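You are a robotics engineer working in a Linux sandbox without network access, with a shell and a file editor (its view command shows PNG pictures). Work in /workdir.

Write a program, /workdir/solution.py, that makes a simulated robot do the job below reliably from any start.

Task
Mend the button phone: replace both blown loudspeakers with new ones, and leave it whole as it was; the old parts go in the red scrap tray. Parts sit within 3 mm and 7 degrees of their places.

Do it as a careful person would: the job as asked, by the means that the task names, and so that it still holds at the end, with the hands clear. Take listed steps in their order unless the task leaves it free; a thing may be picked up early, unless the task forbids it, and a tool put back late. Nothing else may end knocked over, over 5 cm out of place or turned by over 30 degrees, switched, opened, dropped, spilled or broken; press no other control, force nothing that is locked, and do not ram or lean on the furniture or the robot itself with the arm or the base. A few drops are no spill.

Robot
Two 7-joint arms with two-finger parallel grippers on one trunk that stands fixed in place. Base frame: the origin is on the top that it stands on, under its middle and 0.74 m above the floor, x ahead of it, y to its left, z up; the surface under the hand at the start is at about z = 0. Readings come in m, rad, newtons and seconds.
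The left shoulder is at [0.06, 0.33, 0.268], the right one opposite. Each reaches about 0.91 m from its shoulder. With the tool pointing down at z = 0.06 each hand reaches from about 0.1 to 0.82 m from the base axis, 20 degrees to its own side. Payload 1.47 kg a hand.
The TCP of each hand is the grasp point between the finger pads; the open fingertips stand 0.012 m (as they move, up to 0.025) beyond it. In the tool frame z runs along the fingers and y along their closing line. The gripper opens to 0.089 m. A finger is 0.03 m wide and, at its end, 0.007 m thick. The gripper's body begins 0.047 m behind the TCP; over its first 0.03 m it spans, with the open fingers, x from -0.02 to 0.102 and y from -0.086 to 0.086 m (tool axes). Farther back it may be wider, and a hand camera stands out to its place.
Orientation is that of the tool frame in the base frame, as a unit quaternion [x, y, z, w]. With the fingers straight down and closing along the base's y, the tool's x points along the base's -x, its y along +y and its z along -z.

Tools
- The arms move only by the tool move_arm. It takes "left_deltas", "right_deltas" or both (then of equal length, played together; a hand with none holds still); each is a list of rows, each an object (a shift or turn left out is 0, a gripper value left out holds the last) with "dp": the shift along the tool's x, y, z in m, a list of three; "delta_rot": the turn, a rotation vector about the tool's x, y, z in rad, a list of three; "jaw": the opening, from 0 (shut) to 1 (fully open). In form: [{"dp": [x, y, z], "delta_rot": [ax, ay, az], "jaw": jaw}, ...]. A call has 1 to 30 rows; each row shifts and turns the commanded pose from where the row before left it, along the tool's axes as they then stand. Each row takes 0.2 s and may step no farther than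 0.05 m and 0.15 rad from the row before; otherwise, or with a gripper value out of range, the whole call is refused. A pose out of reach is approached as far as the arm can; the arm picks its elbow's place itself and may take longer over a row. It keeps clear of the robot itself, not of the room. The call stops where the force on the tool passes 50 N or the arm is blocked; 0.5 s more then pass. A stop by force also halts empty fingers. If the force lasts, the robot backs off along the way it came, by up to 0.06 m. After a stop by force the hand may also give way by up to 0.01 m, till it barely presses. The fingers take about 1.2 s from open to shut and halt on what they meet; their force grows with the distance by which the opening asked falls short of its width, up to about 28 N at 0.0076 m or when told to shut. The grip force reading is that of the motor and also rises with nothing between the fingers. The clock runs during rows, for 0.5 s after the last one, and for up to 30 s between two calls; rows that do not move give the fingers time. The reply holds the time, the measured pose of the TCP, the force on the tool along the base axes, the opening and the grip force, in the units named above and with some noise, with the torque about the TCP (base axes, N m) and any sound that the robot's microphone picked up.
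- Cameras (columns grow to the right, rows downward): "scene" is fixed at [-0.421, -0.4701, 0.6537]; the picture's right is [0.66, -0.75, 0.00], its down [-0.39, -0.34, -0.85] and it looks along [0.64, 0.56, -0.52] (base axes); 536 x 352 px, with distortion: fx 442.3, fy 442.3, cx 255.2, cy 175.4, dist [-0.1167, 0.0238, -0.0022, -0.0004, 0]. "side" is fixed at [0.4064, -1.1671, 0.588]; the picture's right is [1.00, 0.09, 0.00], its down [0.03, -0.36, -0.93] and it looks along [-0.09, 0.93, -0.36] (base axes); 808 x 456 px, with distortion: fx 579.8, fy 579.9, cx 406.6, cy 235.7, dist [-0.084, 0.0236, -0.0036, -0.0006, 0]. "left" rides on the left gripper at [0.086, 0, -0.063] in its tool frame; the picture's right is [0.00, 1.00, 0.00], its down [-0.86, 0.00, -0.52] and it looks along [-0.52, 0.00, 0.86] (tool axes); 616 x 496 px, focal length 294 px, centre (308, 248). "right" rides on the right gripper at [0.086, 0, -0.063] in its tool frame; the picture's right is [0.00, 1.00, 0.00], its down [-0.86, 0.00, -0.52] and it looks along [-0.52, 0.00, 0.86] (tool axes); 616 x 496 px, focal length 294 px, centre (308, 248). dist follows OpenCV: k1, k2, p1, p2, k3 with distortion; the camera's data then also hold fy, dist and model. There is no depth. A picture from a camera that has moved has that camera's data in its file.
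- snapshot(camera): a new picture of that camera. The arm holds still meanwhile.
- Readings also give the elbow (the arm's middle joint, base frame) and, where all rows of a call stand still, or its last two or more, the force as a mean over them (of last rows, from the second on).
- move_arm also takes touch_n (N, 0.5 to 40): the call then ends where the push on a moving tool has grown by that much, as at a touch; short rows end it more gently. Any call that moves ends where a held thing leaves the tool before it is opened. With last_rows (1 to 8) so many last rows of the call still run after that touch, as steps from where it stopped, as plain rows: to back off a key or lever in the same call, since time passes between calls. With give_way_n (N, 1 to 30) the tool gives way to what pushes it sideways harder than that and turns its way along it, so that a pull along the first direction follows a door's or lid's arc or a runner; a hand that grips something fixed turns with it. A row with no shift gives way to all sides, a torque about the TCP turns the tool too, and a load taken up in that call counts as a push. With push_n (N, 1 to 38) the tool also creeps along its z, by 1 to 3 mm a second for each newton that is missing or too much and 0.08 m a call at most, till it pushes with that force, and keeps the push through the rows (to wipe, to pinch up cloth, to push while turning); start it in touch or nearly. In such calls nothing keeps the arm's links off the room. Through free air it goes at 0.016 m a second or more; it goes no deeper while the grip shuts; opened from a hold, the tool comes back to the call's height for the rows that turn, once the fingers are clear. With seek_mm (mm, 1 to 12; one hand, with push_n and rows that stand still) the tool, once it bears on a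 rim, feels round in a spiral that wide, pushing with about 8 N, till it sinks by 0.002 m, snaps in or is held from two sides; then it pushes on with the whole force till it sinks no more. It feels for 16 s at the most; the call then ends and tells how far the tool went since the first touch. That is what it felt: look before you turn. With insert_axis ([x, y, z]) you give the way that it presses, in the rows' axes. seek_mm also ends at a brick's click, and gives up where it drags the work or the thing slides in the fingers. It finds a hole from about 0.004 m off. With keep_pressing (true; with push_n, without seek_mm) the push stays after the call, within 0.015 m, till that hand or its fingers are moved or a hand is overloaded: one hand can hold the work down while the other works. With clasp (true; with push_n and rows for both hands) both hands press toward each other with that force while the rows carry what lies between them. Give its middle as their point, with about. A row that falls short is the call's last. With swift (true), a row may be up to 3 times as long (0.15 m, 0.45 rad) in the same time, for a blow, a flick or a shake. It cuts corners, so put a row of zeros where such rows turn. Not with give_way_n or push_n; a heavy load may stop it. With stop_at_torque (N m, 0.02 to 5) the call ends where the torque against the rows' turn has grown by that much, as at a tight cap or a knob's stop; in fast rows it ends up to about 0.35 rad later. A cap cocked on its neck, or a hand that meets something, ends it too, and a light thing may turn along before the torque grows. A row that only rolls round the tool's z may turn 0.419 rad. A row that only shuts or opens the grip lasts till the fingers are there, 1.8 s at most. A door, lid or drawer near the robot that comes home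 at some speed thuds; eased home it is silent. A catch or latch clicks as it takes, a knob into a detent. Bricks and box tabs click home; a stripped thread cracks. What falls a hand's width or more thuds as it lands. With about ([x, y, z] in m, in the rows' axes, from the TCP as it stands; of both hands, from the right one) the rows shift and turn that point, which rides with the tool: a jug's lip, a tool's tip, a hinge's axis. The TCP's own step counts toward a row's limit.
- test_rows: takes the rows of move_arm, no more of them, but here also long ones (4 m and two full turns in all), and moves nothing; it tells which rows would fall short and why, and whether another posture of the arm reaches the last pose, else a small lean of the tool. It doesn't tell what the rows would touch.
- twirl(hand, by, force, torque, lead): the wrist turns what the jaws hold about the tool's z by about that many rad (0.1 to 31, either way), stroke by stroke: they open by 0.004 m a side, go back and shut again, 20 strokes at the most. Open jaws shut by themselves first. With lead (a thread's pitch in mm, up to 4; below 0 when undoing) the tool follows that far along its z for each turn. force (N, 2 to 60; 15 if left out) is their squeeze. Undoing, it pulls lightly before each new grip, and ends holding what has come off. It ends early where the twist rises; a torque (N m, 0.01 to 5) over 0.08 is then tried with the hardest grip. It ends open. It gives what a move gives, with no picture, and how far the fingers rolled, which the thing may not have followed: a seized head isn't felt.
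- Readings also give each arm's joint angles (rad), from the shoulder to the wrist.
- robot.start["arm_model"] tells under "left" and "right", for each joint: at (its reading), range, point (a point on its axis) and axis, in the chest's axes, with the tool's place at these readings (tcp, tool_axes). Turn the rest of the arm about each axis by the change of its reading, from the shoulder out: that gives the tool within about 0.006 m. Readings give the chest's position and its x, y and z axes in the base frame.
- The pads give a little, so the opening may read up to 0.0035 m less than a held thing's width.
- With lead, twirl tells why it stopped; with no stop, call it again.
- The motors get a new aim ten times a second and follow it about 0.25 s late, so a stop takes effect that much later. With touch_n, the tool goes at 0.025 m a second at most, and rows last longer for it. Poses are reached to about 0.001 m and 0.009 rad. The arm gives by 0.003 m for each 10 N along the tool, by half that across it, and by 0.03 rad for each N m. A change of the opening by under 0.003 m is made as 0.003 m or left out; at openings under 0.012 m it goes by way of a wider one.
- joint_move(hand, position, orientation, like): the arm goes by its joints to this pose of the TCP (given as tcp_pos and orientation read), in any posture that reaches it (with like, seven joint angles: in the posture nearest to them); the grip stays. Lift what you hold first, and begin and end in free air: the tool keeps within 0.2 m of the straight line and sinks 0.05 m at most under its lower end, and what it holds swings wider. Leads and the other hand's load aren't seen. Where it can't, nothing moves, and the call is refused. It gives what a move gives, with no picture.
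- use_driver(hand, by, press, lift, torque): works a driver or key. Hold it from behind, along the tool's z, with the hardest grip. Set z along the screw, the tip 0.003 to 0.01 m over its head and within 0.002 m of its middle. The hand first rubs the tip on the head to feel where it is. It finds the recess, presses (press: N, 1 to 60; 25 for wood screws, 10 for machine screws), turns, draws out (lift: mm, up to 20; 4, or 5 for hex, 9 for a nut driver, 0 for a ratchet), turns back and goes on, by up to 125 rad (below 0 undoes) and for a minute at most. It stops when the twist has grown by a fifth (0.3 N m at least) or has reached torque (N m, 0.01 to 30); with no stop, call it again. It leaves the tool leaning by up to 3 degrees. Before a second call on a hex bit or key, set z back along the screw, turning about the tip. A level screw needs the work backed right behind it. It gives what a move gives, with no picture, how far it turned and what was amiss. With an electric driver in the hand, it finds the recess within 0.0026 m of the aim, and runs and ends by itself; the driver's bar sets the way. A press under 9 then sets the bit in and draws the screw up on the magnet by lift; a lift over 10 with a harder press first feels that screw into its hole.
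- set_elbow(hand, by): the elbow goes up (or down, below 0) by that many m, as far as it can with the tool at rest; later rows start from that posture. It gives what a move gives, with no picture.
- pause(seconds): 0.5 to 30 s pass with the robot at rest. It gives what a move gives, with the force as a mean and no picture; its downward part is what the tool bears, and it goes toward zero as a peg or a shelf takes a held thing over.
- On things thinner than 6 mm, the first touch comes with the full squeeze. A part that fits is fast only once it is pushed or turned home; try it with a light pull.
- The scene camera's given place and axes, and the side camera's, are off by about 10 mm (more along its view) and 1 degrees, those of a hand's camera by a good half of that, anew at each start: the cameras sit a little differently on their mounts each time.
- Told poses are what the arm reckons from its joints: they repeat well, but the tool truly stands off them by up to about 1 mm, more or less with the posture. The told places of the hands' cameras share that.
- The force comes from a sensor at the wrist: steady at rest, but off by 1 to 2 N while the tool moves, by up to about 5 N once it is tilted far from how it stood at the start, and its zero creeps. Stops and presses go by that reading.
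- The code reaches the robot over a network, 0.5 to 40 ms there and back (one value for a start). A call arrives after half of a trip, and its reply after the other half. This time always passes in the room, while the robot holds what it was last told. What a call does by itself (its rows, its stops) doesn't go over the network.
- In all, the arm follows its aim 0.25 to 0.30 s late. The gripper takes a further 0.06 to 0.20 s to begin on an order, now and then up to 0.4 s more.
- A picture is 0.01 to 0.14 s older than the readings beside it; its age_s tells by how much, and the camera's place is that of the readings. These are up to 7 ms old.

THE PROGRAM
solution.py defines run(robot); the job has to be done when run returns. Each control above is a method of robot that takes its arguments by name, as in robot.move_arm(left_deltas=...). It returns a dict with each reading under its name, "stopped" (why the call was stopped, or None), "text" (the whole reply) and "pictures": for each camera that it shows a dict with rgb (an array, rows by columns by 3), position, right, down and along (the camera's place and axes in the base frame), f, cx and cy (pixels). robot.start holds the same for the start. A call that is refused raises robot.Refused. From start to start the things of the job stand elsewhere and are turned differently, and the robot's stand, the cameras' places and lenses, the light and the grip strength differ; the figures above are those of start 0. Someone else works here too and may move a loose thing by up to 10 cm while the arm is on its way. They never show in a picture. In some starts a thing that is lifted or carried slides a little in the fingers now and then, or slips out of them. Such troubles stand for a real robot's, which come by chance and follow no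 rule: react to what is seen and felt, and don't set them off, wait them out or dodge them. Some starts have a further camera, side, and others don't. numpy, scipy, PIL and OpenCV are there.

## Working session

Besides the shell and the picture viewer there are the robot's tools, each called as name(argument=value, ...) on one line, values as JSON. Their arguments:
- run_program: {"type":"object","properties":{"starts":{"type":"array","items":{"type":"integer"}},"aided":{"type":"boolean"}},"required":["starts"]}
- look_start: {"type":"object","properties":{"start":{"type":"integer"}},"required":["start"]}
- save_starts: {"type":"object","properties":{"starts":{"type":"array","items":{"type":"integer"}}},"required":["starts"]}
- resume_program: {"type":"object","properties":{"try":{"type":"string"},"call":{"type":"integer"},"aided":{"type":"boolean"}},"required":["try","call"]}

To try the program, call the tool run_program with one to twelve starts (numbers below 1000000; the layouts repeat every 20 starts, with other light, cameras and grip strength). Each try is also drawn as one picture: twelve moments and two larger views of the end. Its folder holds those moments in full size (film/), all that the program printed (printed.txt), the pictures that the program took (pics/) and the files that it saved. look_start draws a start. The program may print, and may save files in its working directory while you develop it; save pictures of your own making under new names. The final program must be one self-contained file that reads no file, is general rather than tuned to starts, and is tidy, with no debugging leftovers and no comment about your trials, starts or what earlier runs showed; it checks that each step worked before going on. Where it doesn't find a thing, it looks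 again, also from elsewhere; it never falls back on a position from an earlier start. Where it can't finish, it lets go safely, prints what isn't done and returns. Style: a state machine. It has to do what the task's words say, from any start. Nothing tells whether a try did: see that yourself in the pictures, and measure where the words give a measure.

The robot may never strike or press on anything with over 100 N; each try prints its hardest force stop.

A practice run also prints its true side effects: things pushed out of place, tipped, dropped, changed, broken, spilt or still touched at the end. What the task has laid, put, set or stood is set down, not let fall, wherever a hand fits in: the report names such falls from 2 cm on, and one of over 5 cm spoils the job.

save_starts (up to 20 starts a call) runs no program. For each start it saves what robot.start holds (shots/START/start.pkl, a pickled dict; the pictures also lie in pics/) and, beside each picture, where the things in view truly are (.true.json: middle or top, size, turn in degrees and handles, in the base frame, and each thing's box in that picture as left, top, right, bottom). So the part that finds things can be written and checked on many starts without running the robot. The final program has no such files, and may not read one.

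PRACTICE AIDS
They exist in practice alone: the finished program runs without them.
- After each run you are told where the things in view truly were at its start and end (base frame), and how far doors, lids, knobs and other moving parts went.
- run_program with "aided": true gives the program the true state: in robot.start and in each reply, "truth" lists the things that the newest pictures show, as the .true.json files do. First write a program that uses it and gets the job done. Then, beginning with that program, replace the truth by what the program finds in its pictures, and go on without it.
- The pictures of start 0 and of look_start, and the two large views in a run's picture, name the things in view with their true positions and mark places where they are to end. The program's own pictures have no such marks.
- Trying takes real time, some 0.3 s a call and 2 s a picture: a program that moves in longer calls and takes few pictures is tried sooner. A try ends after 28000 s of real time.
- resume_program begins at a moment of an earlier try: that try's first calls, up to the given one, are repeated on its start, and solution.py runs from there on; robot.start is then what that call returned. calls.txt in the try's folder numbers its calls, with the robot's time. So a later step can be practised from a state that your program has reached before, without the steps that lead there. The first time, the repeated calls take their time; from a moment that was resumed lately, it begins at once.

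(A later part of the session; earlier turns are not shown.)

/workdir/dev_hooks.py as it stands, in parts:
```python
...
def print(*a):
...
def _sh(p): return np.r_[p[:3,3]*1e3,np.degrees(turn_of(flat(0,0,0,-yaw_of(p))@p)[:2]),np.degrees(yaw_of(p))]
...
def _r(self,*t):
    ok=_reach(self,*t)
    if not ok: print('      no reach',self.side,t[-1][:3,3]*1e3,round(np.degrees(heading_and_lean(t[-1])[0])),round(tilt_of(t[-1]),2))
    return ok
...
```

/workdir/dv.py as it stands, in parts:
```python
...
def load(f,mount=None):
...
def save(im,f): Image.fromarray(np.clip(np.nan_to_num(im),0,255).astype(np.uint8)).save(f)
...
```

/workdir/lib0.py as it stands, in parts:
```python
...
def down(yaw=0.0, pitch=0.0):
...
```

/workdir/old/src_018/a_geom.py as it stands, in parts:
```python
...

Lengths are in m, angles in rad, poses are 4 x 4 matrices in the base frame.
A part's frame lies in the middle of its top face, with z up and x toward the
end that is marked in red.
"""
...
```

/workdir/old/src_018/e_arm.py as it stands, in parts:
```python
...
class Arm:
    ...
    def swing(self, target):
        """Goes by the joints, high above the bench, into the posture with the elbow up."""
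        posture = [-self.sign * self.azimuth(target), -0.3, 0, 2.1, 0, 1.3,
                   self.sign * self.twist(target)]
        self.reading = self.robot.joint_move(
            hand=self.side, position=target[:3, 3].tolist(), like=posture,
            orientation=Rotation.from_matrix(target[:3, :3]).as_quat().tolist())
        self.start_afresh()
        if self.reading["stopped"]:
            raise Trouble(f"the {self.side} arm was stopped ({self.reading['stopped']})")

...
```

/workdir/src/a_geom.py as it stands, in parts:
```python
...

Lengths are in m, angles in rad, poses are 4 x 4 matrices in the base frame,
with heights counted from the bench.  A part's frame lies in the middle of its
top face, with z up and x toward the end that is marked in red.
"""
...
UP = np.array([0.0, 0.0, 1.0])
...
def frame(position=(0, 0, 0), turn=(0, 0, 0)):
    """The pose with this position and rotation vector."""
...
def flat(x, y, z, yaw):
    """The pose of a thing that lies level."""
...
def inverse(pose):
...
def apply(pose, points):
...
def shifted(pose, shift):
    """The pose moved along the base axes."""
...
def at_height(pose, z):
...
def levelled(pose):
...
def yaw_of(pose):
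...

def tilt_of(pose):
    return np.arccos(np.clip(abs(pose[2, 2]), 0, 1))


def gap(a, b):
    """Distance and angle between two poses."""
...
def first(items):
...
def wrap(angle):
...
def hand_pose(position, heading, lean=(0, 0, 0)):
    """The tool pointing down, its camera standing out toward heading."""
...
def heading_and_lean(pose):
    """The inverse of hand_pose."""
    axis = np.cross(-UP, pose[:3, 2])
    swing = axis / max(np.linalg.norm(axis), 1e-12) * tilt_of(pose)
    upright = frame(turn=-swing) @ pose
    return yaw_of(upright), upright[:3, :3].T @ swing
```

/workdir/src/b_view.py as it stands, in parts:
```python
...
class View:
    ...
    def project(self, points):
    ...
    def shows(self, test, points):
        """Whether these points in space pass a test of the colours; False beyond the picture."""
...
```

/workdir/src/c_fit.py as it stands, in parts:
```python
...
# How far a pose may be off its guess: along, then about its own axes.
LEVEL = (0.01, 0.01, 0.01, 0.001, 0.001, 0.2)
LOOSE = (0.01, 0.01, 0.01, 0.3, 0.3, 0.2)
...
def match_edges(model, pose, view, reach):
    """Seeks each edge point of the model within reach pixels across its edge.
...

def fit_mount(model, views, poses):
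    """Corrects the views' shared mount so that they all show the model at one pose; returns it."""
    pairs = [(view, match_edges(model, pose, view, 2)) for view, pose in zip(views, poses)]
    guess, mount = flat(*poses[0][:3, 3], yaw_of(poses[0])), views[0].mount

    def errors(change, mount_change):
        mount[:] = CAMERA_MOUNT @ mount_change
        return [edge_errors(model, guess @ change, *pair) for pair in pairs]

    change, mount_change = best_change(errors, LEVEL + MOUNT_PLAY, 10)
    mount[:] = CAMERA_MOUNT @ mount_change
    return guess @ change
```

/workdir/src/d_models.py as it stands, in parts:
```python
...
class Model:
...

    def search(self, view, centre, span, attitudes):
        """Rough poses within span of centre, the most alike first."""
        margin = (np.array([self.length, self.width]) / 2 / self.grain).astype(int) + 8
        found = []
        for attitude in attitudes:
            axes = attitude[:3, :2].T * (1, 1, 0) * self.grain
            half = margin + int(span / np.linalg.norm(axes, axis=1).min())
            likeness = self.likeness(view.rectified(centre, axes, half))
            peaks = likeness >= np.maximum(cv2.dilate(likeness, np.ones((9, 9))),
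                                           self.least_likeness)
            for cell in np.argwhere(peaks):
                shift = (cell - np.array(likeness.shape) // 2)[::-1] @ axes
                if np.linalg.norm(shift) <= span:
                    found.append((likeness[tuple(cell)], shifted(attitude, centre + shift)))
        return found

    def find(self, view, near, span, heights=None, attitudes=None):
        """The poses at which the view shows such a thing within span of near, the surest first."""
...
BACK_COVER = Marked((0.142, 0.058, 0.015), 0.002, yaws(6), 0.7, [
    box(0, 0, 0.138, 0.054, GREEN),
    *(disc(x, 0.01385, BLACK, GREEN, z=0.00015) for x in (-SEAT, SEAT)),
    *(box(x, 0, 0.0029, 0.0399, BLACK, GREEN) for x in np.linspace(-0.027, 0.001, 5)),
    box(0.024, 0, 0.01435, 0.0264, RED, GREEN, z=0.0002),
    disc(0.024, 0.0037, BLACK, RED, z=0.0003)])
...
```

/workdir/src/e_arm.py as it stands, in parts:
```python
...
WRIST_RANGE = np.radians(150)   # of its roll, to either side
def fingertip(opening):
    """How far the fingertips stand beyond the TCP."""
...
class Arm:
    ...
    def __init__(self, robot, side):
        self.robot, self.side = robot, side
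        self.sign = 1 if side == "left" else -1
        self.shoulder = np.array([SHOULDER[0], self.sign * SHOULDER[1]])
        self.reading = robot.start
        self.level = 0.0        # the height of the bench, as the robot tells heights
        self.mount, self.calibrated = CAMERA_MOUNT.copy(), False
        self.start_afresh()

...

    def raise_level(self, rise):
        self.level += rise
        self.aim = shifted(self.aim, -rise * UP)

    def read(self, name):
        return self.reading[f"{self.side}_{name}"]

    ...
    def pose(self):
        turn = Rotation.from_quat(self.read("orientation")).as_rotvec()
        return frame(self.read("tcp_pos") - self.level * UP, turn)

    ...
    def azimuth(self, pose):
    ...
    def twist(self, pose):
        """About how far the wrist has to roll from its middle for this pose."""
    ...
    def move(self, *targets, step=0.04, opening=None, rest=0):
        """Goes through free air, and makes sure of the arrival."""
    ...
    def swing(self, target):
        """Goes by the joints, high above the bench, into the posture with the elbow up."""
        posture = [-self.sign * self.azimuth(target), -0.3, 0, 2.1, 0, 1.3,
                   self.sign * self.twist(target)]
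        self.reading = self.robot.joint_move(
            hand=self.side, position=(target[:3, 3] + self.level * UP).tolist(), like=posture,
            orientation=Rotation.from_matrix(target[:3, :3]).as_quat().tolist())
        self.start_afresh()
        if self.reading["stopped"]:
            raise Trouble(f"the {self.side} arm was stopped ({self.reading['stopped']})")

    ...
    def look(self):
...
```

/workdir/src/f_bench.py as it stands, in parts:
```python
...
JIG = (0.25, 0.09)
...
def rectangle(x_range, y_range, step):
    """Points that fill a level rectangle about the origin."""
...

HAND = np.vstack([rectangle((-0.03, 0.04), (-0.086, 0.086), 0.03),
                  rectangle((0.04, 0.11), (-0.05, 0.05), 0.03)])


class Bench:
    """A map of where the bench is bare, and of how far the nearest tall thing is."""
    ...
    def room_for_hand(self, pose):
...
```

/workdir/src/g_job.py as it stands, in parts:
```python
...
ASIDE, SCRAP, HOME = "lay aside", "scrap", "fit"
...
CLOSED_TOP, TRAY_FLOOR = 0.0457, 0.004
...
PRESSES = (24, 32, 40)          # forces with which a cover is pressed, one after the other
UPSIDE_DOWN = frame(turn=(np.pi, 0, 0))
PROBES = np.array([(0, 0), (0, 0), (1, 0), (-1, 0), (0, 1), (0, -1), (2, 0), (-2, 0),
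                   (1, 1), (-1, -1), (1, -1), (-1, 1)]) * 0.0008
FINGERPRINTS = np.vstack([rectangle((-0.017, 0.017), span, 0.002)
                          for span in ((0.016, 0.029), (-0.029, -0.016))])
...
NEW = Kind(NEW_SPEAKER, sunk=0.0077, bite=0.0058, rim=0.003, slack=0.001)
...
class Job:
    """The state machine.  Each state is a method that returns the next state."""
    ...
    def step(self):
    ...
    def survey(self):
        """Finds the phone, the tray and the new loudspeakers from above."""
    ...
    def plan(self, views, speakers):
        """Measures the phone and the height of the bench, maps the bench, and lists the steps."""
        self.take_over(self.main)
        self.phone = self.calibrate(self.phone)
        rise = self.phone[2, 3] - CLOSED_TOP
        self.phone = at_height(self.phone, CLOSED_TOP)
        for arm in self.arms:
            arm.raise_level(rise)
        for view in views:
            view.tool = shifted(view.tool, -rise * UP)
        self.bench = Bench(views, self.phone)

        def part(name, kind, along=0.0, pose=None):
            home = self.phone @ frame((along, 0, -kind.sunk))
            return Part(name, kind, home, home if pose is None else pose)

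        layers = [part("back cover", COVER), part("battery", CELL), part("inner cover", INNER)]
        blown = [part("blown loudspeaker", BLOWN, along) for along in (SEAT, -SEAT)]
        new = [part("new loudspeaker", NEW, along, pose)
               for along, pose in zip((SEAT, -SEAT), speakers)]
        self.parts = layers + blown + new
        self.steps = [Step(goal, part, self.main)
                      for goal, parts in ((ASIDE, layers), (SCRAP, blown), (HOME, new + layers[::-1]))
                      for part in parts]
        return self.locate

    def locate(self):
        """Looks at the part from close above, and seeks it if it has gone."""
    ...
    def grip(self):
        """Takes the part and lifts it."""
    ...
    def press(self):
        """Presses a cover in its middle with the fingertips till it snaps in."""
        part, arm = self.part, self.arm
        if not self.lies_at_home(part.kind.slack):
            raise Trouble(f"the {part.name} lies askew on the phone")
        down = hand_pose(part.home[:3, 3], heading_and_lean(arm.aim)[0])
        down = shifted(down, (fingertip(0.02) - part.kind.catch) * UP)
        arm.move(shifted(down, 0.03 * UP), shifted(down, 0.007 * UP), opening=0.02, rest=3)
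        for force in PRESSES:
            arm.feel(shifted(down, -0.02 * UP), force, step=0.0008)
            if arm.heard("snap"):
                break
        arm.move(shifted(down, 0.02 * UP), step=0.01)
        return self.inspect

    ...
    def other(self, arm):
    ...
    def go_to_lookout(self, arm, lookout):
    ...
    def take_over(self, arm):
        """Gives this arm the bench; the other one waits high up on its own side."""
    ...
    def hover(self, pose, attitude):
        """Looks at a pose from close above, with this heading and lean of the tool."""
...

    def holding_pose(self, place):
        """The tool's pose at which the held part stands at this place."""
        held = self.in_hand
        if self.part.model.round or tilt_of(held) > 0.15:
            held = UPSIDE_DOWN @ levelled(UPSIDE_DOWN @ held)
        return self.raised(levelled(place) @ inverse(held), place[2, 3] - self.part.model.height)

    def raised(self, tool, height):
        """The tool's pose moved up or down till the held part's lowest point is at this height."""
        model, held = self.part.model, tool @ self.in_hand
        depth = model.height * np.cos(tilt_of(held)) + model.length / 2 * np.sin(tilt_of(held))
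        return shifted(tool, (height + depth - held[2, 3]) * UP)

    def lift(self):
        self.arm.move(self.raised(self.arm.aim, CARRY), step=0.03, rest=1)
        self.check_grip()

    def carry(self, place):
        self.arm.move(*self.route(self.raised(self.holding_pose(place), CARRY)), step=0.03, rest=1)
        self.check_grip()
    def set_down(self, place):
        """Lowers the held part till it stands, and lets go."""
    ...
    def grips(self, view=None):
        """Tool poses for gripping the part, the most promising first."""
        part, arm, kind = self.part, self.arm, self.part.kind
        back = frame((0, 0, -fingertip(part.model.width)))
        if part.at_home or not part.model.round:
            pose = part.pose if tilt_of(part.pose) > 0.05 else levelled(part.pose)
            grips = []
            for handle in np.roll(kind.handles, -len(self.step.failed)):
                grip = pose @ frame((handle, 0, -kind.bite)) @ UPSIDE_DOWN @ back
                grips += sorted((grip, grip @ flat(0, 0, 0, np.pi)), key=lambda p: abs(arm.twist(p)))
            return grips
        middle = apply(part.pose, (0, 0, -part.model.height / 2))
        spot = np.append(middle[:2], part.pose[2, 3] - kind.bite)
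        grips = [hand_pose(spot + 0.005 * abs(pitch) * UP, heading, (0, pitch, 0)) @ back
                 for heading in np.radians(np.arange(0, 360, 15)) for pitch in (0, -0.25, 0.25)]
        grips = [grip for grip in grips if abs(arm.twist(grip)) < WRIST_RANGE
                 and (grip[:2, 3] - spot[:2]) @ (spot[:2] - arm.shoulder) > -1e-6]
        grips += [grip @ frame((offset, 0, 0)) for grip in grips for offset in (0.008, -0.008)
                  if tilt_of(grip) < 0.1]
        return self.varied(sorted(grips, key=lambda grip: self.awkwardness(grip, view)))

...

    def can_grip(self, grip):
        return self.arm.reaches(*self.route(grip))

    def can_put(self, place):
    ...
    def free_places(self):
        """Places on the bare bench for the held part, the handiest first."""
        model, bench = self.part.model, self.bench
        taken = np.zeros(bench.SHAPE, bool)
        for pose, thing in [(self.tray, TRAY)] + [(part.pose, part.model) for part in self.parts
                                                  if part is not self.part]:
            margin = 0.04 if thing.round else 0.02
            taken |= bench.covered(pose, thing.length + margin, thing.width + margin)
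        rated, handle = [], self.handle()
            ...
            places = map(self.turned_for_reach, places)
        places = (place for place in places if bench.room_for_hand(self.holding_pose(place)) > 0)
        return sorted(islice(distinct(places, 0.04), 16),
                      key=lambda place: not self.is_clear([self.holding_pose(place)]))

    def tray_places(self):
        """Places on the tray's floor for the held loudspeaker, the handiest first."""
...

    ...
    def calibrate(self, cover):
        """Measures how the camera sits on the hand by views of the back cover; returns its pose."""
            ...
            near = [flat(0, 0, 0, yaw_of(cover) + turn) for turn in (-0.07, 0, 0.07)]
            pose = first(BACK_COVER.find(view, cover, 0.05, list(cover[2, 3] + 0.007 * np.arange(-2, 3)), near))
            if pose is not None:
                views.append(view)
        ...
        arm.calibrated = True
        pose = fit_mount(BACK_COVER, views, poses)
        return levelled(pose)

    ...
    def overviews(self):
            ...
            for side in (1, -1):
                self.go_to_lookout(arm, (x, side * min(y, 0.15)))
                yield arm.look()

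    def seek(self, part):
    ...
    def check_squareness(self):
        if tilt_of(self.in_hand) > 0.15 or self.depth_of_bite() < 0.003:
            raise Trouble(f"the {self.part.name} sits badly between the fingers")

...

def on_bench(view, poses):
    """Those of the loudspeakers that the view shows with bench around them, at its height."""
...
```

```bash
cd /workdir; grep -n -B8 -A200 "held thing left" runs/019_start13/log.txt | cut -c1-170 | grep -v "recognise None" | head -150
```

```text
76-      look v022 [([0.228, -0.301, 0.009], -90.0, 0), ([0.231, -0.255, 0.009], -90.0, 0)]
77-done: scrap the blown loudspeaker
78-145s locate new loudspeaker left
79-      look v023 [([0.391, -0.107, 0.005], 121.0, 0), ([0.308, 0.01, 0.005], 41.0, 0)]
80-    recognise (array([ 389.9, -106.9,   10. ,   -0.6,   -0.8,   61. ]), '', '')
81-148s grip new loudspeaker left
82-       153.7 {'touch_n': 4}   [ 389.7 -107.6   29.6] [-0.3, -0.1, 0.3] 0.0335
83-157s insert new loudspeaker left
84:       158.7  row 6 (left hand): the held thing left the tool; the commanded pose is now the measured one  [306.9 -23.4  78.5] [-0.5, -0.2, 0.3] 0.0
85:trouble: the left hand did not arrive (stopped in row 6 (left hand): the held thing left the tool; the commanded pose is now the measured one)
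86-159s recover new loudspeaker left
87-160s locate new loudspeaker left
88-      look v024 [([0.312, -0.032, 0.011], -20.0, 90), ([0.308, 0.01, 0.005], 41.0, 0)]
90-162s seek new loudspeaker left
91-      look v025 [([0.312, -0.032, 0.011], -20.0, 90), ([0.308, 0.01, 0.005], 41.0, 0)]
93-      look v026 [([0.312, -0.032, 0.011], -20.0, 90), ([0.308, 0.01, 0.005], 41.0, 0)]
95-      look v027 [([0.312, -0.032, 0.011], -20.0, 90), ([0.308, 0.01, 0.005], 41.0, 0)]
97-      look v028 [([0.312, -0.032, 0.011], -20.0, 90), ([0.308, 0.01, 0.005], 41.0, 0)]
99-      look v029 [([0.312, -0.032, 0.011], -20.0, 90), ([0.308, 0.01, 0.005], 41.0, 0)]
101-      look v030 [([0.312, -0.032, 0.011], -20.0, 90), ([0.308, 0.01, 0.005], 41.0, 0)]
103-      look v031 [([0.312, -0.032, 0.011], -20.0, 90), ([0.308, 0.01, 0.005], 41.0, 0)]
105-      look v032 [([0.312, -0.032, 0.011], -20.0, 90), ([0.308, 0.01, 0.005], 41.0, 0)]
107-      look v033 [([0.312, -0.032, 0.011], -20.0, 90), ([0.308, 0.01, 0.005], 41.0, 0)]
109-trouble: it found no way there; nothing moved
110-229s recover new loudspeaker left
111-235s locate new loudspeaker left
112-      look v034 [([0.312, -0.032, 0.011], -20.0, 90), ([0.308, 0.01, 0.005], 41.0, 0)]
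114-239s seek new loudspeaker left
115-      look v035 [([0.312, -0.032, 0.011], -20.0, 90), ([0.308, 0.01, 0.005], 41.0, 0)]
117-      look v036 [([0.312, -0.032, 0.011], -20.0, 90), ([0.308, 0.01, 0.005], 41.0, 0)]
119-      look v037 [([0.312, -0.032, 0.011], -20.0, 90), ([0.308, 0.01, 0.005], 41.0, 0)]
121-      look v038 [([0.312, -0.032, 0.011], -20.0, 90), ([0.308, 0.01, 0.005], 41.0, 0)]
123-      look v039 [([0.312, -0.032, 0.011], -20.0, 90), ([0.308, 0.01, 0.005], 41.0, 0)]
125-      look v040 [([0.312, -0.032, 0.011], -20.0, 90), ([0.308, 0.01, 0.005], 41.0, 0)]
127-      look v041 [([0.312, -0.032, 0.011], -20.0, 90), ([0.308, 0.01, 0.005], 41.0, 0)]
129-      look v042 [([0.312, -0.032, 0.011], -20.0, 90), ([0.308, 0.01, 0.005], 41.0, 0)]
131-      look v043 [([0.312, -0.032, 0.011], -20.0, 90), ([0.308, 0.01, 0.005], 41.0, 0)]
133-trouble: it found no way there; nothing moved
134-304s recover new loudspeaker left
135-311s locate new loudspeaker left
136-      look v044 [([0.312, -0.032, 0.011], -20.0, 90), ([0.308, 0.01, 0.005], 41.0, 0)]
138-315s seek new loudspeaker left
139-      look v045 [([0.312, -0.032, 0.011], -20.0, 90), ([0.308, 0.01, 0.005], 41.0, 0)]
141-      look v046 [([0.312, -0.032, 0.011], -20.0, 90), ([0.308, 0.01, 0.005], 41.0, 0)]
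143-      look v047 [([0.312, -0.032, 0.011], -20.0, 90), ([0.308, 0.01, 0.005], 41.0, 0)]
145-      look v048 [([0.312, -0.032, 0.011], -20.0, 90), ([0.308, 0.01, 0.005], 41.0, 0)]
147-      look v049 [([0.312, -0.032, 0.011], -20.0, 90), ([0.308, 0.01, 0.005], 41.0, 0)]
149-      look v050 [([0.312, -0.032, 0.011], -20.0, 90), ([0.308, 0.01, 0.005], 41.0, 0)]
151-      look v051 [([0.312, -0.032, 0.011], -20.0, 90), ([0.308, 0.01, 0.005], 41.0, 0)]
153-      look v052 [([0.312, -0.032, 0.011], -20.0, 90), ([0.308, 0.01, 0.005], 41.0, 0)]
155-      look v053 [([0.312, -0.032, 0.011], -20.0, 90), ([0.308, 0.01, 0.005], 41.0, 0)]
157-trouble: it found no way there; nothing moved
158-388s recover new loudspeaker left
159-394s locate new loudspeaker left
160-      look v054 [([0.312, -0.032, 0.011], -20.0, 90), ([0.308, 0.01, 0.005], 41.0, 0)]
162-398s seek new loudspeaker left
163-      look v055 [([0.312, -0.032, 0.011], -20.0, 90), ([0.308, 0.01, 0.005], 41.0, 0)]
165-      look v056 [([0.312, -0.032, 0.011], -20.0, 90), ([0.308, 0.01, 0.005], 41.0, 0)]
167-      look v057 [([0.312, -0.032, 0.011], -20.0, 90), ([0.308, 0.01, 0.005], 41.0, 0)]
169-      look v058 [([0.312, -0.032, 0.011], -20.0, 90), ([0.308, 0.01, 0.005], 41.0, 0)]
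171-      look v059 [([0.312, -0.032, 0.011], -20.0, 90), ([0.308, 0.01, 0.005], 41.0, 0)]
173-      look v060 [([0.312, -0.032, 0.011], -20.0, 90), ([0.308, 0.01, 0.005], 41.0, 0)]
175-      look v061 [([0.312, -0.032, 0.011], -20.0, 90), ([0.308, 0.01, 0.005], 41.0, 0)]
177-      look v062 [([0.312, -0.032, 0.011], -20.0, 90), ([0.308, 0.01, 0.005], 41.0, 0)]
179-      look v063 [([0.312, -0.032, 0.011], -20.0, 90), ([0.308, 0.01, 0.005], 41.0, 0)]
181-trouble: it found no way there; nothing moved
182-465s recover new loudspeaker left
183-473s locate new loudspeaker left
184-      look v064 [([0.312, -0.032, 0.011], -20.0, 90), ([0.308, 0.01, 0.005], 41.0, 0)]
186-480s seek new loudspeaker left
187-      look v065 [([0.312, -0.032, 0.011], -20.0, 90), ([0.308, 0.01, 0.005], 41.0, 0)]
189-      look v066 [([0.312, -0.032, 0.011], -20.0, 90), ([0.308, 0.01, 0.005], 41.0, 0)]
191-      look v067 [([0.312, -0.032, 0.011], -20.0, 90), ([0.308, 0.01, 0.005], 41.0, 0)]
193-      look v068 [([0.312, -0.032, 0.011], -20.0, 90), ([0.308, 0.01, 0.005], 41.0, 0)]
195-      look v069 [([0.312, -0.032, 0.011], -20.0, 90), ([0.308, 0.01, 0.005], 41.0, 0)]
197-      look v070 [([0.312, -0.032, 0.011], -20.0, 90), ([0.308, 0.01, 0.005], 41.0, 0)]
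199-      look v071 [([0.312, -0.032, 0.011], -20.0, 90), ([0.308, 0.01, 0.005], 41.0, 0)]
201-      look v072 [([0.312, -0.032, 0.011], -20.0, 90), ([0.308, 0.01, 0.005], 41.0, 0)]
203-      look v073 [([0.312, -0.032, 0.011], -20.0, 90), ([0.308, 0.01, 0.005], 41.0, 0)]
205-trouble: it found no way there; nothing moved
206-550s recover new loudspeaker left
207-558s locate new loudspeaker left
208-      look v074 [([0.312, -0.032, 0.011], -20.0, 90), ([0.308, 0.01, 0.005], 41.0, 0)]
210-566s seek new loudspeaker left
211-      look v075 [([0.312, -0.032, 0.011], -20.0, 90), ([0.308, 0.01, 0.005], 41.0, 0)]
213-      look v076 [([0.312, -0.032, 0.011], -20.0, 90), ([0.308, 0.01, 0.005], 41.0, 0)]
215-      look v077 [([0.312, -0.032, 0.011], -20.0, 90), ([0.308, 0.01, 0.005], 41.0, 0)]
217-      look v078 [([0.312, -0.032, 0.011], -20.0, 90), ([0.308, 0.01, 0.005], 41.0, 0)]
219-      look v079 [([0.312, -0.032, 0.011], -20.0, 90), ([0.308, 0.01, 0.005], 41.0, 0)]
221-      look v080 [([0.312, -0.032, 0.011], -20.0, 90), ([0.308, 0.01, 0.005], 41.0, 0)]
223-      look v081 [([0.312, -0.032, 0.011], -20.0, 90), ([0.308, 0.01, 0.005], 41.0, 0)]
225-      look v082 [([0.312, -0.032, 0.011], -20.0, 90), ([0.308, 0.01, 0.005], 41.0, 0)]
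227-      look v083 [([0.312, -0.032, 0.011], -20.0, 90), ([0.308, 0.01, 0.005], 41.0, 0)]
228-    recognise (array([311.5, -27.9,  10.4, -37.3,   0.7, 157.7]), '', '')
229-      look v084 [([0.312, -0.032, 0.011], -20.0, 90), ([0.308, 0.01, 0.005], 41.0, 0)]
231-647s seek new loudspeaker left
232-      look v085 [([0.312, -0.032, 0.011], -20.0, 90), ([0.308, 0.01, 0.005], 41.0, 0)]
234-      look v086 [([0.312, -0.032, 0.011], -20.0, 90), ([0.308, 0.01, 0.005], 41.0, 0)]
236-      look v087 [([0.312, -0.032, 0.011], -20.0, 90), ([0.308, 0.01, 0.005], 41.0, 0)]
237-    recognise (array([312.5, -31.5,   1.9, -45. , -15.8, 135.9]), '', '')
238-      look v088 [([0.312, -0.032, 0.011], -20.0, 90), ([0.308, 0.01, 0.005], 41.0, 0)]
239-    recognise (array([311.8, -30. ,   6.9, -24.5, -16.9, 135.6]), '', '')
240-678s grip new loudspeaker left
241-       681.8 {'touch_n': 4}   [312.1 -27.7  26.9] [-0.2, 0.0, -0.2] 0.0341
242-686s insert new loudspeaker left
243-trouble: the new loudspeaker sits badly between the fingers
244-686s recover new loudspeaker left
245-687s lay_aside new loudspeaker left
246-      look v089 [([0.32, 0.195, 0.066], 175.0, 90), ([0.308, 0.01, 0.005], 41.0, 0)]
247-    look_at_grip [ -1.6  -0.5 -17.4  -0.9  -0.3   0.1]
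248-       695.6 {'touch_n': 4}   [321. 191.  31.] [-0.2, -0.1, -0.1] 0.0221
249-       697.6 {'touch_n': 3.0} row 7 (left hand): touch  [321.1 190.9  26.9] [-0.4, -0.1, 0.0] 0.0221
250-    set_down [320.  192.   10.    0.    0.  -90.1]
251-done: lay aside the new loudspeaker
252-700s locate new loudspeaker left
253-      detour [array([320.7, 191.2, 105.1]), array([292. , 219.9, 105.1]), array([320. , 192. , 105.1]), array([320., 192.,  90.])]
254-      look v090 [([0.321, 0.196, 0.011], 179.0, 90), ([0.308, 0.01, 0.005], 41.0, 0)]
256-707s seek new loudspeaker left
257-      look v091 [([0.321, 0.196, 0.011], 179.0, 90), ([0.308, 0.01, 0.005], 41.0, 0)]
259-      look v092 [([0.321, 0.196, 0.011], 179.0, 90), ([0.308, 0.01, 0.005], 41.0, 0)]
261-      look v093 [([0.321, 0.196, 0.011], 179.0, 90), ([0.308, 0.01, 0.005], 41.0, 0)]
263-      look v094 [([0.321, 0.196, 0.011], 179.0, 90), ([0.308, 0.01, 0.005], 41.0, 0)]
264-    recognise (array([320.2, 194.6,   4. ,   3.1, -14.8, -88.8]), '', '')
265-      look v095 [([0.321, 0.196, 0.011], 179.0, 90), ([0.308, 0.01, 0.005], 41.0, 0)]
267-751s seek new loudspeaker left
268-      look v096 [([0.321, 0.196, 0.011], 179.0, 90), ([0.308, 0.01, 0.005], 41.0, 0)]
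270-      look v097 [([0.321, 0.196, 0.011], 179.0, 90), ([0.308, 0.01, 0.005], 41.0, 0)]
272-      look v098 [([0.321, 0.196, 0.011], 179.0, 90), ([0.308, 0.01, 0.005], 41.0, 0)]
274-      look v099 [([0.321, 0.196, 0.011], 179.0, 90), ([0.308, 0.01, 0.005], 41.0, 0)]
275-    recognise (array([320.3, 198. ,  -0.3,   3.6, -14.1, -92.3]), '', '')
276-      look v100 [([0.321, 0.196, 0.011], 179.0, 90), ([0.308, 0.01, 0.005], 41.0, 0)]
278-794s seek new loudspeaker left
279-      look v101 [([0.321, 0.196, 0.011], 179.0, 90), ([0.308, 0.01, 0.005], 41.0, 0)]
281-      look v102 [([0.321, 0.196, 0.011], 179.0, 90), ([0.308, 0.01, 0.005], 41.0, 0)]
283-      look v103 [([0.321, 0.196, 0.011], 179.0, 90), ([0.308, 0.01, 0.005], 41.0, 0)]
285-      look v104 [([0.321, 0.196, 0.011], 179.0, 90), ([0.308, 0.01, 0.005], 41.0, 0)]
```

```bash
cd /workdir; cat > tmp/c1.py <<'E'
exec(open('/workdir/dv.py').read())
ims=[]
def crop(f,p,h=50,k=3):
    v=load(f); c=v.project(np.array(p)).astype(int); im=np.pad(v.rgb,((h,h),(h,h),(0,0)))[c[1]:c[1]+2*h,c[0]:c[0]+2*h]
    return cv2.resize(im,None,fx=k,fy=k,interpolation=cv2.INTER_CUBIC)
r='runs/019_start13/v%03d.pkl'
a=[crop(r%i,(.312,-.032,.011)) for i in (24,34,44,84,88)]
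b=[crop(r%89,(.32,.195,.066))]+[crop(r%i,(.321,.196,.011)) for i in (90,95,100)]+[crop(r%22,(.231,-.255,.009))]
c=[crop(r%i,(.225,y,.033)) for i,y in((17,.061),(20,.159))]+[crop(r%21,(.231,-.255,.053)),crop(r%23,(.391,-.107,.005)),crop(r%25,(.312,-.032,.011))]
save(np.vstack([np.hstack(x) for x in (a,b,c)]),'tmp/a.png')
E
python tmp/c1.py
```

```text
(no output)
```

View /workdir/tmp/a.png

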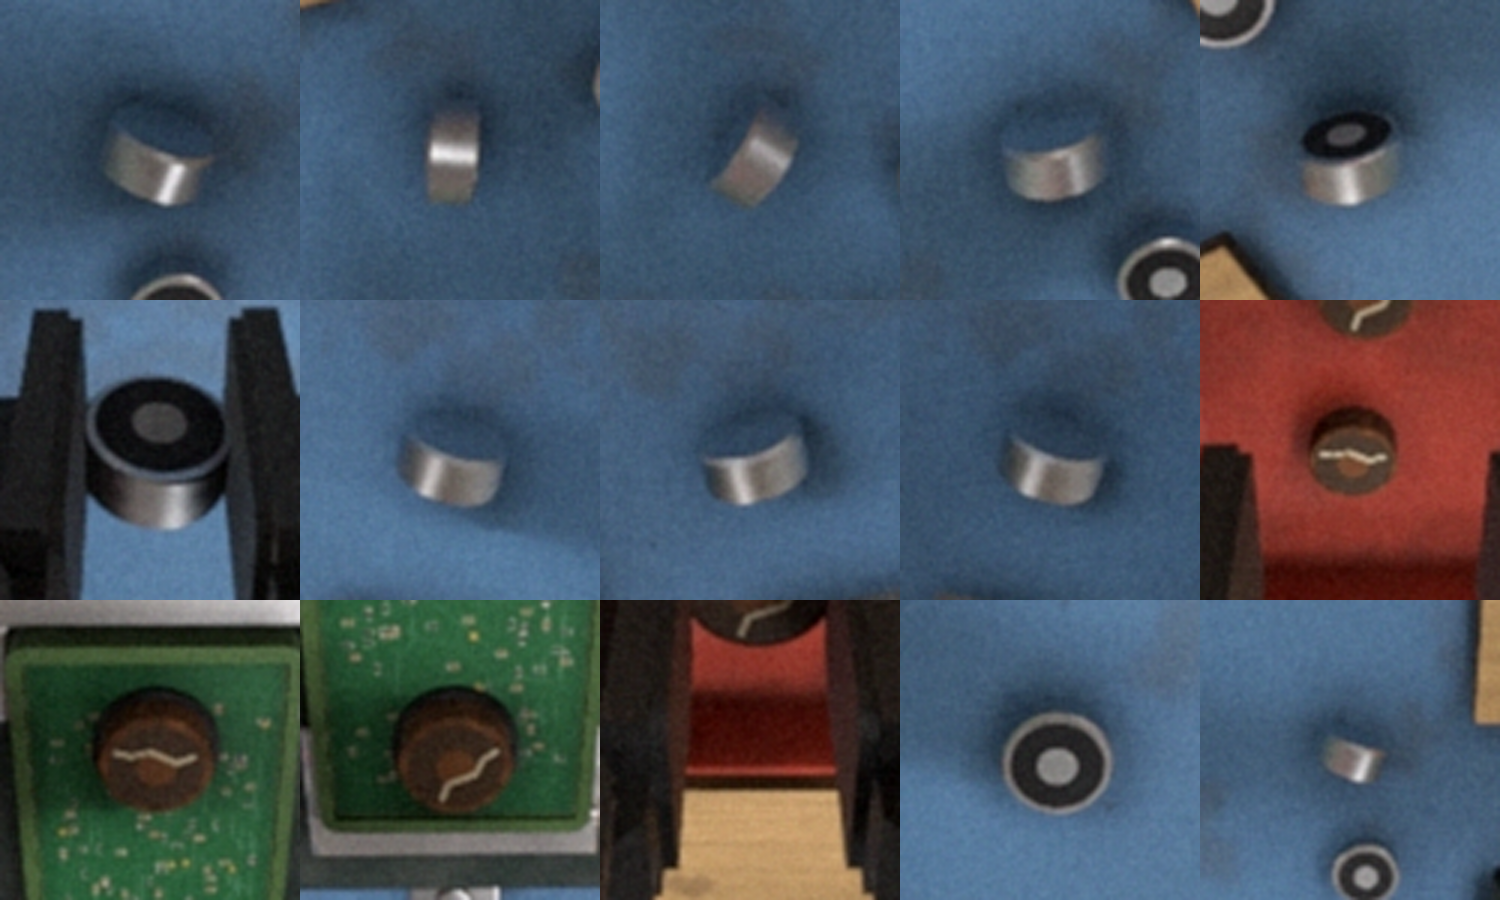

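```bash
cd /workdir; cat > ed.py <<'E'
def sub(f,a,b,n=1):
    f='/workdir/'+f; s=open(f).read(); assert s.count(a)>=1,(f,a); assert n==0 or s.count(a)==n,(f,a,s.count(a)); open(f,'w').write(s.replace(a,b))
def between(f,a,b,new):
    f='/workdir/'+f; s=open(f).read(); i=s.index(a); j=s.index(b,i) if b else len(s); open(f,'w').write(s[:i]+new+s[j:])
A,B,C,D,E,F,G=('src/'+n for n in 'a_geom.py b_view.py c_fit.py d_models.py e_arm.py f_bench.py g_job.py'.split())
E
python - <<'X'
from ed import *
# no level
sub(A,"""poses are 4 x 4 matrices in the base frame,
with heights counted from the bench.  A part's frame lies in the middle of its
top face, with z up and x toward the end that is marked in red.""","""poses are 4 x 4 matrices in the base frame.
A part's frame lies in the middle of its top face, with z up and x toward the
end that is marked in red.""")
sub(E,"""        self.level = 0.0        # the height of the bench, as the robot tells heights
""","")
sub(E,"""        return frame(self.read("tcp_pos") - self.level * UP, turn)""","""        return frame(self.read("tcp_pos"), turn)""")
between(E,"    def raise_level(","    def read(","")
sub(E,"position=(target[:3, 3] + self.level * UP).tolist(), like=posture,","position=target[:3, 3].tolist(), like=posture,")
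between(G,'        """Measures the phone and the height','        self.bench = Bench(views','''        """Measures the phone, maps the bench, and lists the steps."""
        self.take_over(self.main)
        self.phone = self.calibrate(at_height(self.phone, CLOSED_TOP))
''')
sub(C,"LEVEL = (0.01, 0.01, 0.01, 0.001, 0.001, 0.2)","LEVEL = (0.01, 0.01, 0.0003, 0.001, 0.001, 0.2)")
between(C,"def fit_mount(","    def errors(",'''def fit_mount(model, guess, views, poses):
    """Corrects the views' shared mount so that they all show the model at one pose; returns it."""
    pairs = [(view, match_edges(model, pose, view, 2)) for view, pose in zip(views, poses)]
    mount = views[0].mount

''')
sub(G,"""        pose = fit_mount(BACK_COVER, views, poses)
        return levelled(pose)""","""        return levelled(fit_mount(BACK_COVER, cover, views, poses))""")
sub(G,"""            pose = first(BACK_COVER.find(view, cover, 0.05, list(cover[2, 3] + 0.007 * np.arange(-2, 3)), near))
""","""            heights = [cover[2, 3] + 0.007 * step for step in range(-2, 3)]
            pose = first(BACK_COVER.find(view, cover, 0.05, heights, near))
""")
# tilt and lean
sub(A,'''def tilt_of(pose):
    return np.arccos(np.clip(abs(pose[2, 2]), 0, 1))
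''','''def tilt_of(part):
    """How far a part is from facing up."""
    return np.arccos(np.clip(part[2, 2], -1, 1))


def lean_of(tool):
    """How far the tool is from pointing down."""
    return np.pi - tilt_of(tool)
''')
sub(A,"* tilt_of(pose)\n    upright","* lean_of(pose)\n    upright")
sub(F,'''HAND = np.vstack([rectangle((-0.03, 0.04), (-0.086, 0.086), 0.03),
                  rectangle((0.04, 0.11), (-0.05, 0.05), 0.03)])
''','''# The outline of the gripper's body, its camera and the wrist, in the tool frame.
HAND = np.vstack([rectangle((-0.03, 0.04), (-0.086, 0.086), 0.03) - 0.05 * UP,
                  rectangle((0.04, 0.11), (-0.05, 0.05), 0.03) - 0.05 * UP,
                  rectangle((-0.03, 0.04), (-0.05, 0.05), 0.04) - 0.12 * UP,
                  rectangle((-0.03, 0.04), (-0.05, 0.05), 0.04) - 0.2 * UP])
''')
sub(D,'''    def search(self, view''','''    def middle(self, pose):
        return apply(pose, (0, 0, -self.height / 2))

    def search(self, view''')
between(G,"    def holding_pose(self, place):","    def lift(self):",'''    def holding_pose(self, place):
        """The tool's pose at which the held part stands at this place, or will tip over there."""
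        model, held = self.part.model, self.in_hand
        if model.round:
            tool = hand_pose((0, 0, 0), yaw_of(place), (0, righting(held)[0], 0))
            tool = shifted(tool, place[:3, 3] - model.middle(tool @ held))
        elif lean_of(held) > 0.15:
            tool = levelled(place) @ inverse(levelled(UPSIDE_DOWN @ held)) @ UPSIDE_DOWN
        else:
            tool = levelled(place) @ inverse(held)
        return self.raised(tool, place[2, 3] - model.height)

    def raised(self, tool, height):
        """The tool's pose moved up or down till the held part's lowest point is at this height."""
        model, held = self.part.model, tool @ self.in_hand
        depth = (model.height * abs(held[2, 2]) + model.length * np.sin(tilt_of(held))) / 2
        return shifted(tool, (height + depth - model.middle(held)[2]) * UP)

''')
between(G,"        middle = apply(part.pose, (0, 0, -part.model.height / 2))","    def can_grip(",'''        bite = kind.bite - part.model.height / 2 + 0.0025 * np.sin(tilt_of(part.pose))
        spot = part.model.middle(part.pose) - bite * UP
        headings = np.arctan2(*part.pose[1::-1, 2]) + np.radians(np.arange(0, 360, 15))
        grips = [hand_pose(spot + 0.005 * abs(pitch) * UP, heading, (0, pitch, 0))
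                 @ back @ frame((offset, 0, 0))
                 for pitch, offset in ((0, 0), (0, 0.008), (0, -0.008), (0.25, 0), (-0.25, 0))
                 for heading in headings]
        grips = [grip for grip in grips if abs(arm.twist(grip)) < WRIST_RANGE]
        return self.varied(sorted(grips, key=lambda grip: self.awkwardness(grip, view)))

    def awkwardness(self, grip, view):
        """How badly this grip on a loudspeaker suits the arm, the things around it and its tilt."""
        part, arm = self.part, self.arm
        middle, tips = part.model.middle(part.pose), apply(grip, (0, 0, fingertip(part.model.width)))
        outward = (tips[:2] - arm.shoulder) @ (grip[:2, 3] - tips[:2]) > 0
        cost = 0.15 * abs(arm.twist(grip) - arm.twist(arm.aim)) + (4 if outward else 8) * lean_of(grip)
        cost += 60 * np.linalg.norm(tips[:2] - middle[:2])
        cost += (max(0.02 - self.bench.room_for_hand(grip), 0) / 0.04) ** 2
        cost += 2 * sum(gap(grip, failed)[1] < 0.4 for failed in self.step.failed)
        cost += 20 * max(righting(inverse(grip) @ part.pose)[1] - TIPPING, 0)
        if np.sin(tilt_of(part.pose)) > 0.2:
            toward_camera, toward_finger = grip[:3, :2].T @ part.pose[:3, 2]
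            cost += 6 * abs(toward_finger) - (2 * toward_camera if view is None else 0)
        elif view is not None:
            ground = flat(*tips[:2], middle[2] - part.model.height / 2, heading_and_lean(grip)[0])
            cost += 6 * (1 - view.shows(is_bare, apply(ground, FINGERPRINTS)).mean())
        return cost

    @staticmethod
    def varied(poses):
        """The first few poses that differ well from each other."""
        kept = []
        for pose in poses:
            if all(gap(pose, other)[1] > 0.6 or abs(pose[2, 0] - other[2, 0]) > 0.1 for other in kept):
                kept.append(pose)
        return kept[:16]

''')
sub(G,"if part.at_home or not part.model.round:","if part.at_home and tilt_of(part.pose) < 0.15 or not part.model.round:")
sub(G,"if tilt_of(self.in_hand) > 0.15 or","if lean_of(self.in_hand) > 0.15 or")
sub(G,'''def on_bench(view, poses):''','''def righting(held):
    """How to pitch the tool so that a held loudspeaker tips onto its back, and the tilt that is left."""
    pitch = np.arctan2(held[0, 2], -held[2, 2])
    if abs(pitch) < TIPPING:
        return 0, abs(pitch)
    options = [np.clip(angle - np.sign(angle) * 0.7, *PITCH_RANGE)
               for angle in (pitch, pitch + 2 * np.pi)]
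    return min(((option, abs(wrap(pitch - option))) for option in options), key=lambda pair: pair[1])


def on_bench(view, poses):''')
sub(G,"UPSIDE_DOWN = frame(turn=(np.pi, 0, 0))\n","""TIPPING = 0.9                   # from below this tilt a loudspeaker falls onto its back
PITCH_RANGE = (-0.4, 1.1)       # of the tool, within which the hand stays clear of the bench
UPSIDE_DOWN = frame(turn=(np.pi, 0, 0))
""")
sub(G,"""        places = (place for place in places if bench.room_for_hand(self.holding_pose(place)) > 0)
""","""        places = (place for place in places if self.hand_fits(self.holding_pose(place)))
""")
sub(G,'''    def tray_places(self):''','''    def hand_fits(self, tool):
        """Whether the hand is clear of tall things and of the phone at this pose."""
        points = apply(inverse(self.phone) @ tool, HAND)
        on_phone = (abs(points[:, :2]) < np.array(JIG) / 2).all(axis=1) & (points[:, 2] < 0)
        return self.bench.room_for_hand(tool) > 0 and not on_phone.any()

    def tray_places(self):''')
sub(G,'''        arm.move(shifted(down, 0.02 * UP), step=0.01)
''','''        with suppress(Trouble):     # the relief of the fingers can be mistaken for a slip
            arm.move(shifted(down, 0.02 * UP), step=0.01)
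''')
sub(G,'''                self.go_to_lookout(arm, (x, side * min(y, 0.15)))
                yield arm.look()
''','''                with suppress(self.robot.Refused):
                    self.go_to_lookout(arm, (x, side * min(y, 0.15)))
                    yield arm.look()
''')
sub('dev_hooks.py',"round(tilt_of(t[-1]),2)","round(lean_of(t[-1]),2)")
X
grep -n "tilt_of" src/g_job.py src/d_models.py
cat > exp1.py <<'E'

# ---- experiment: tumble a speaker and look at it
def run(robot):
    J=Job(robot); _J[0]=J
    J.survey()()
    arm=J.arm
    J.steps=[s for s in J.steps if s.part.kind is NEW][:1]; J.step.goal=ASIDE; part=J.part
    J.locate()
    def true():
        T=robot.snapshot(camera=arm.side)['truth']
        return min((t for t in T if t['name']=='new loudspeaker'),key=lambda t:np.linalg.norm(np.array(t['centre'][:2])-part.pose[:2,3]))
    def views(tag,n):
        t=true(); print('TRUE',tag,t['centre'],t['tilt'],t['yaw'])
        c=np.array(t['centre'])
        if t['tilt']>160: n=-UP
        elif t['tilt']<20: n=UP
        x=np.cross(n,(.3,.5,.8)); x/=np.linalg.norm(x); P=np.eye(4); P[:3,:3]=np.c_[x,np.cross(n,x),n]; P[:3,3]=c+n*.005; part.pose=P
        az=arm.azimuth(P)
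        for tw in (-2.4,-1.6,-.8,0,.8,1.6,2.4):
            try:
                g=hand_pose(P[:3,3]+.03*UP,az+tw)
                if J.bench.room_for_hand(g)>-.02 and J.can_grip(g): J.hover(P,(az+tw,(0,0,0)))
            except Trouble as e: print(e)
    def turn(believed,where):
        """grips as if the speaker had this attitude and rights it"""
        c=part.model.middle(part.pose); real=part.pose
        part.pose=shifted(believed,c-part.model.middle(believed)); B=part.pose
        J.view=None; J.grip(); real_in=J.in_hand@inverse(B)@real
        pl=[p for p in J.free_places()]
        pl.sort(key=lambda p:np.linalg.norm(p[:2,3]-where))
        place=first(p for p in pl if J.can_put(p)); print('place',_sh(place),righting(J.in_hand))
        J.carry(place); arm.look(); n=(J.holding_pose(place)@real_in)[:3,2]; J.set_down(place)
        n[2]=0; return n/np.linalg.norm(n)
    for where in ((.40,.10),(.14,.0),):
        n=turn(part.pose@UPSIDE_DOWN,where); views('side',n)
        n=turn(part.pose@UPSIDE_DOWN,where); views('flipped',n)
        n=turn(part.pose,where); views('side',n)
        n=turn(part.pose,where); views('upright',n)
E
./mk.sh dev_hooks.py exp1.py
```

```text
src/g_job.py:186:            least_bite = -0.002 if part.kind is BLOWN or tilt_of(part.pose) > 0.2 else 0.0015
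src/g_job.py:393:        depth = (model.height * abs(held[2, 2]) + model.length * np.sin(tilt_of(held))) / 2
src/g_job.py:428:        if part.at_home and tilt_of(part.pose) < 0.15 or not part.model.round:
src/g_job.py:429:            pose = part.pose if tilt_of(part.pose) > 0.05 else levelled(part.pose)
src/g_job.py:435:        bite = kind.bite - part.model.height / 2 + 0.0025 * np.sin(tilt_of(part.pose))
src/g_job.py:455:        if np.sin(tilt_of(part.pose)) > 0.2:
src/g_job.py:566:            found = [view.settled(pose, tops, 0.0035 * (tilt_of(pose) < 0.1)) for pose in found]
src/g_job.py:621:        rise = off[2, 3] + max(tilt_of(off) - 0.01, 0) * part.model.length
1532 lines
```

run_program(starts=[0,16,11], aided=true)

```text
start 0: the program ran to its end; ended at 319 s after 296 calls; force stops 0; side effects: none; picture: runs/020_start0/film.png
truly, at the start (base frame, m): new loudspeaker middle [0.077, -0.058, 0.005], turned 178.0 degrees; new loudspeaker middle [0.397, 0.078, 0.005], turned 174.0 degrees; button phone body middle [0.275, 0.16, 0.024], turned -90.0 degrees; green back cover middle [0.275, 0.16, 0.038], turned -90.0 degrees; red scrap tray top [0.275, -0.225, 0.004], turned -90.0 degrees; spares board middle [0.275, -0.06, 0.004], turned -90.0 degrees; button phone leaflet middle [0.638, 0.102, 0.133], turned -96.0 degrees; red scrap tray middle [0.275, -0.225, 0.013], turned -90.0 degrees
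truly, at the end (base frame, m): new loudspeaker middle [0.156, 0.056, 0.005], turned 65.0 degrees; new loudspeaker middle [0.472, 0.026, 0.005], turned 174.0 degrees; button phone body middle [0.275, 0.16, 0.024], turned -90.0 degrees; green back cover middle [0.275, 0.16, 0.038], turned -90.0 degrees; red scrap tray top [0.275, -0.225, 0.004], turned -90.0 degrees; spares board middle [0.275, -0.06, 0.004], turned -90.0 degrees; red scrap tray middle [0.275, -0.225, 0.013], turned -90.0 degrees

start 16: the program crashed; ended at 109 s after 79 calls; force stops 0; side effects: fx speaker0 is still touched; fx leaflet is still touched; picture: runs/020_start16/film.png
truly, at the start (base frame, m): new loudspeaker middle [0.333, 0.015, 0.01], turned -157.0 degrees; new loudspeaker middle [0.353, -0.153, 0.005], turned 105.0 degrees; button phone body middle [0.175, 0.16, 0.024], turned -90.0 degrees; green back cover middle [0.175, 0.16, 0.038], turned -90.0 degrees; red scrap tray top [0.175, -0.225, 0.004], turned -90.0 degrees; button phone leaflet middle [0.426, 0.297, 0.133], turned -89.0 degrees; spares board middle [0.286, -0.017, 0.004], turned -60.0 degrees; red scrap tray middle [0.175, -0.225, 0.013], turned -90.0 degrees
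truly, at the end (base frame, m): new loudspeaker middle [0.425, -0.103, 0.069], turned 155.0 degrees; new loudspeaker middle [0.353, -0.153, 0.005], turned 105.0 degrees; button phone body middle [0.175, 0.16, 0.024], turned -90.0 degrees; green back cover middle [0.175, 0.16, 0.038], turned -90.0 degrees; red scrap tray top [0.175, -0.225, 0.004], turned -90.0 degrees; spares board middle [0.286, -0.017, 0.004], turned -60.0 degrees; red scrap tray middle [0.175, -0.225, 0.013], turned -90.0 degrees; button phone leaflet middle [0.449, 0.297, 0.146], turned -89.0 degrees; mug middle [0.59, -0.46, 0.048], turned 50.0 degrees
Traceback (most recent call last):
  File "solution.py", line 1529, in run
    n=turn(part.pose@UPSIDE_DOWN,where); views('flipped',n)
  File "solution.py", line 1525, in turn
    J.carry(place); arm.look(); n=(J.holding_pose(place)@real_in)[:3,2]; J.set_down(place)
    ~~~~~~~^^^^^^^
  File "solution.py", line 1118, in carry
    self.arm.move(*self.route(self.raised(self.holding_pose(place), CARRY)), step=0.03, rest=1)
    ~~~~~~~~~~~~~^^^^^^^^^^^^^^^^^^^^^^^^^^^^^^^^^^^^^^^^^^^^^^^^^^^^^^^^^^^^^^^^^^^^^^^^^^^^^^
  File "solution.py", line 1441, in _m
    return _mv(self,*t,**k)
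  File "solution.py", line 592, in move
    raise Trouble(f"the {self.side} hand did not arrive ({stopped or 'out of reach'})")
<run_path>.Trouble: the left hand did not arrive (stopped in row 19 (left hand): the arm was blocked (forearm on something outside); the commanded pose is now the measured one)

start 11: the program crashed; ended at 251 s after 205 calls; force stops 0; side effects: fx speaker1 is still touched; picture: runs/020_start11/film.png
truly, at the start (base frame, m): new loudspeaker middle [0.356, 0.199, 0.005], turned 13.0 degrees; new loudspeaker middle [0.323, -0.024, 0.013], turned -29.0 degrees; button phone body middle [0.275, 0.16, 0.024], turned -90.0 degrees; green back cover middle [0.275, 0.16, 0.038], turned -90.0 degrees; red scrap tray top [0.275, -0.225, 0.004], turned -90.0 degrees; spares board middle [0.287, -0.063, 0.004], turned -90.0 degrees; button phone leaflet middle [0.605, 0.138, 0.133], turned -107.0 degrees; red scrap tray middle [0.275, -0.225, 0.013], turned -90.0 degrees
truly, at the end (base frame, m): new loudspeaker middle [0.356, 0.199, 0.005], turned 13.0 degrees; new loudspeaker middle [0.112, 0.12, 0.015], turned 82.0 degrees; button phone body middle [0.275, 0.16, 0.024], turned -90.0 degrees; green back cover middle [0.275, 0.16, 0.038], turned -90.0 degrees; spares board middle [0.287, -0.063, 0.004], turned -90.0 degrees; red scrap tray middle [0.275, -0.225, 0.013], turned -90.0 degrees
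Traceback (most recent call last):
  File "solution.py", line 1529, in run
    n=turn(part.pose@UPSIDE_DOWN,where); views('flipped',n)
  File "solution.py", line 1525, in turn
    J.carry(place); arm.look(); n=(J.holding_pose(place)@real_in)[:3,2]; J.set_down(place)
                                                                         ~~~~~~~~~~^^^^^^^
  File "solution.py", line 1448, in g
    r=f(self,*a,**k)
  File "solution.py", line 1129, in set_down
    raise Trouble(f"the {self.part.name} found no level ground to stand on")
<run_path>.Trouble: the new loudspeaker found no level ground to stand on
```

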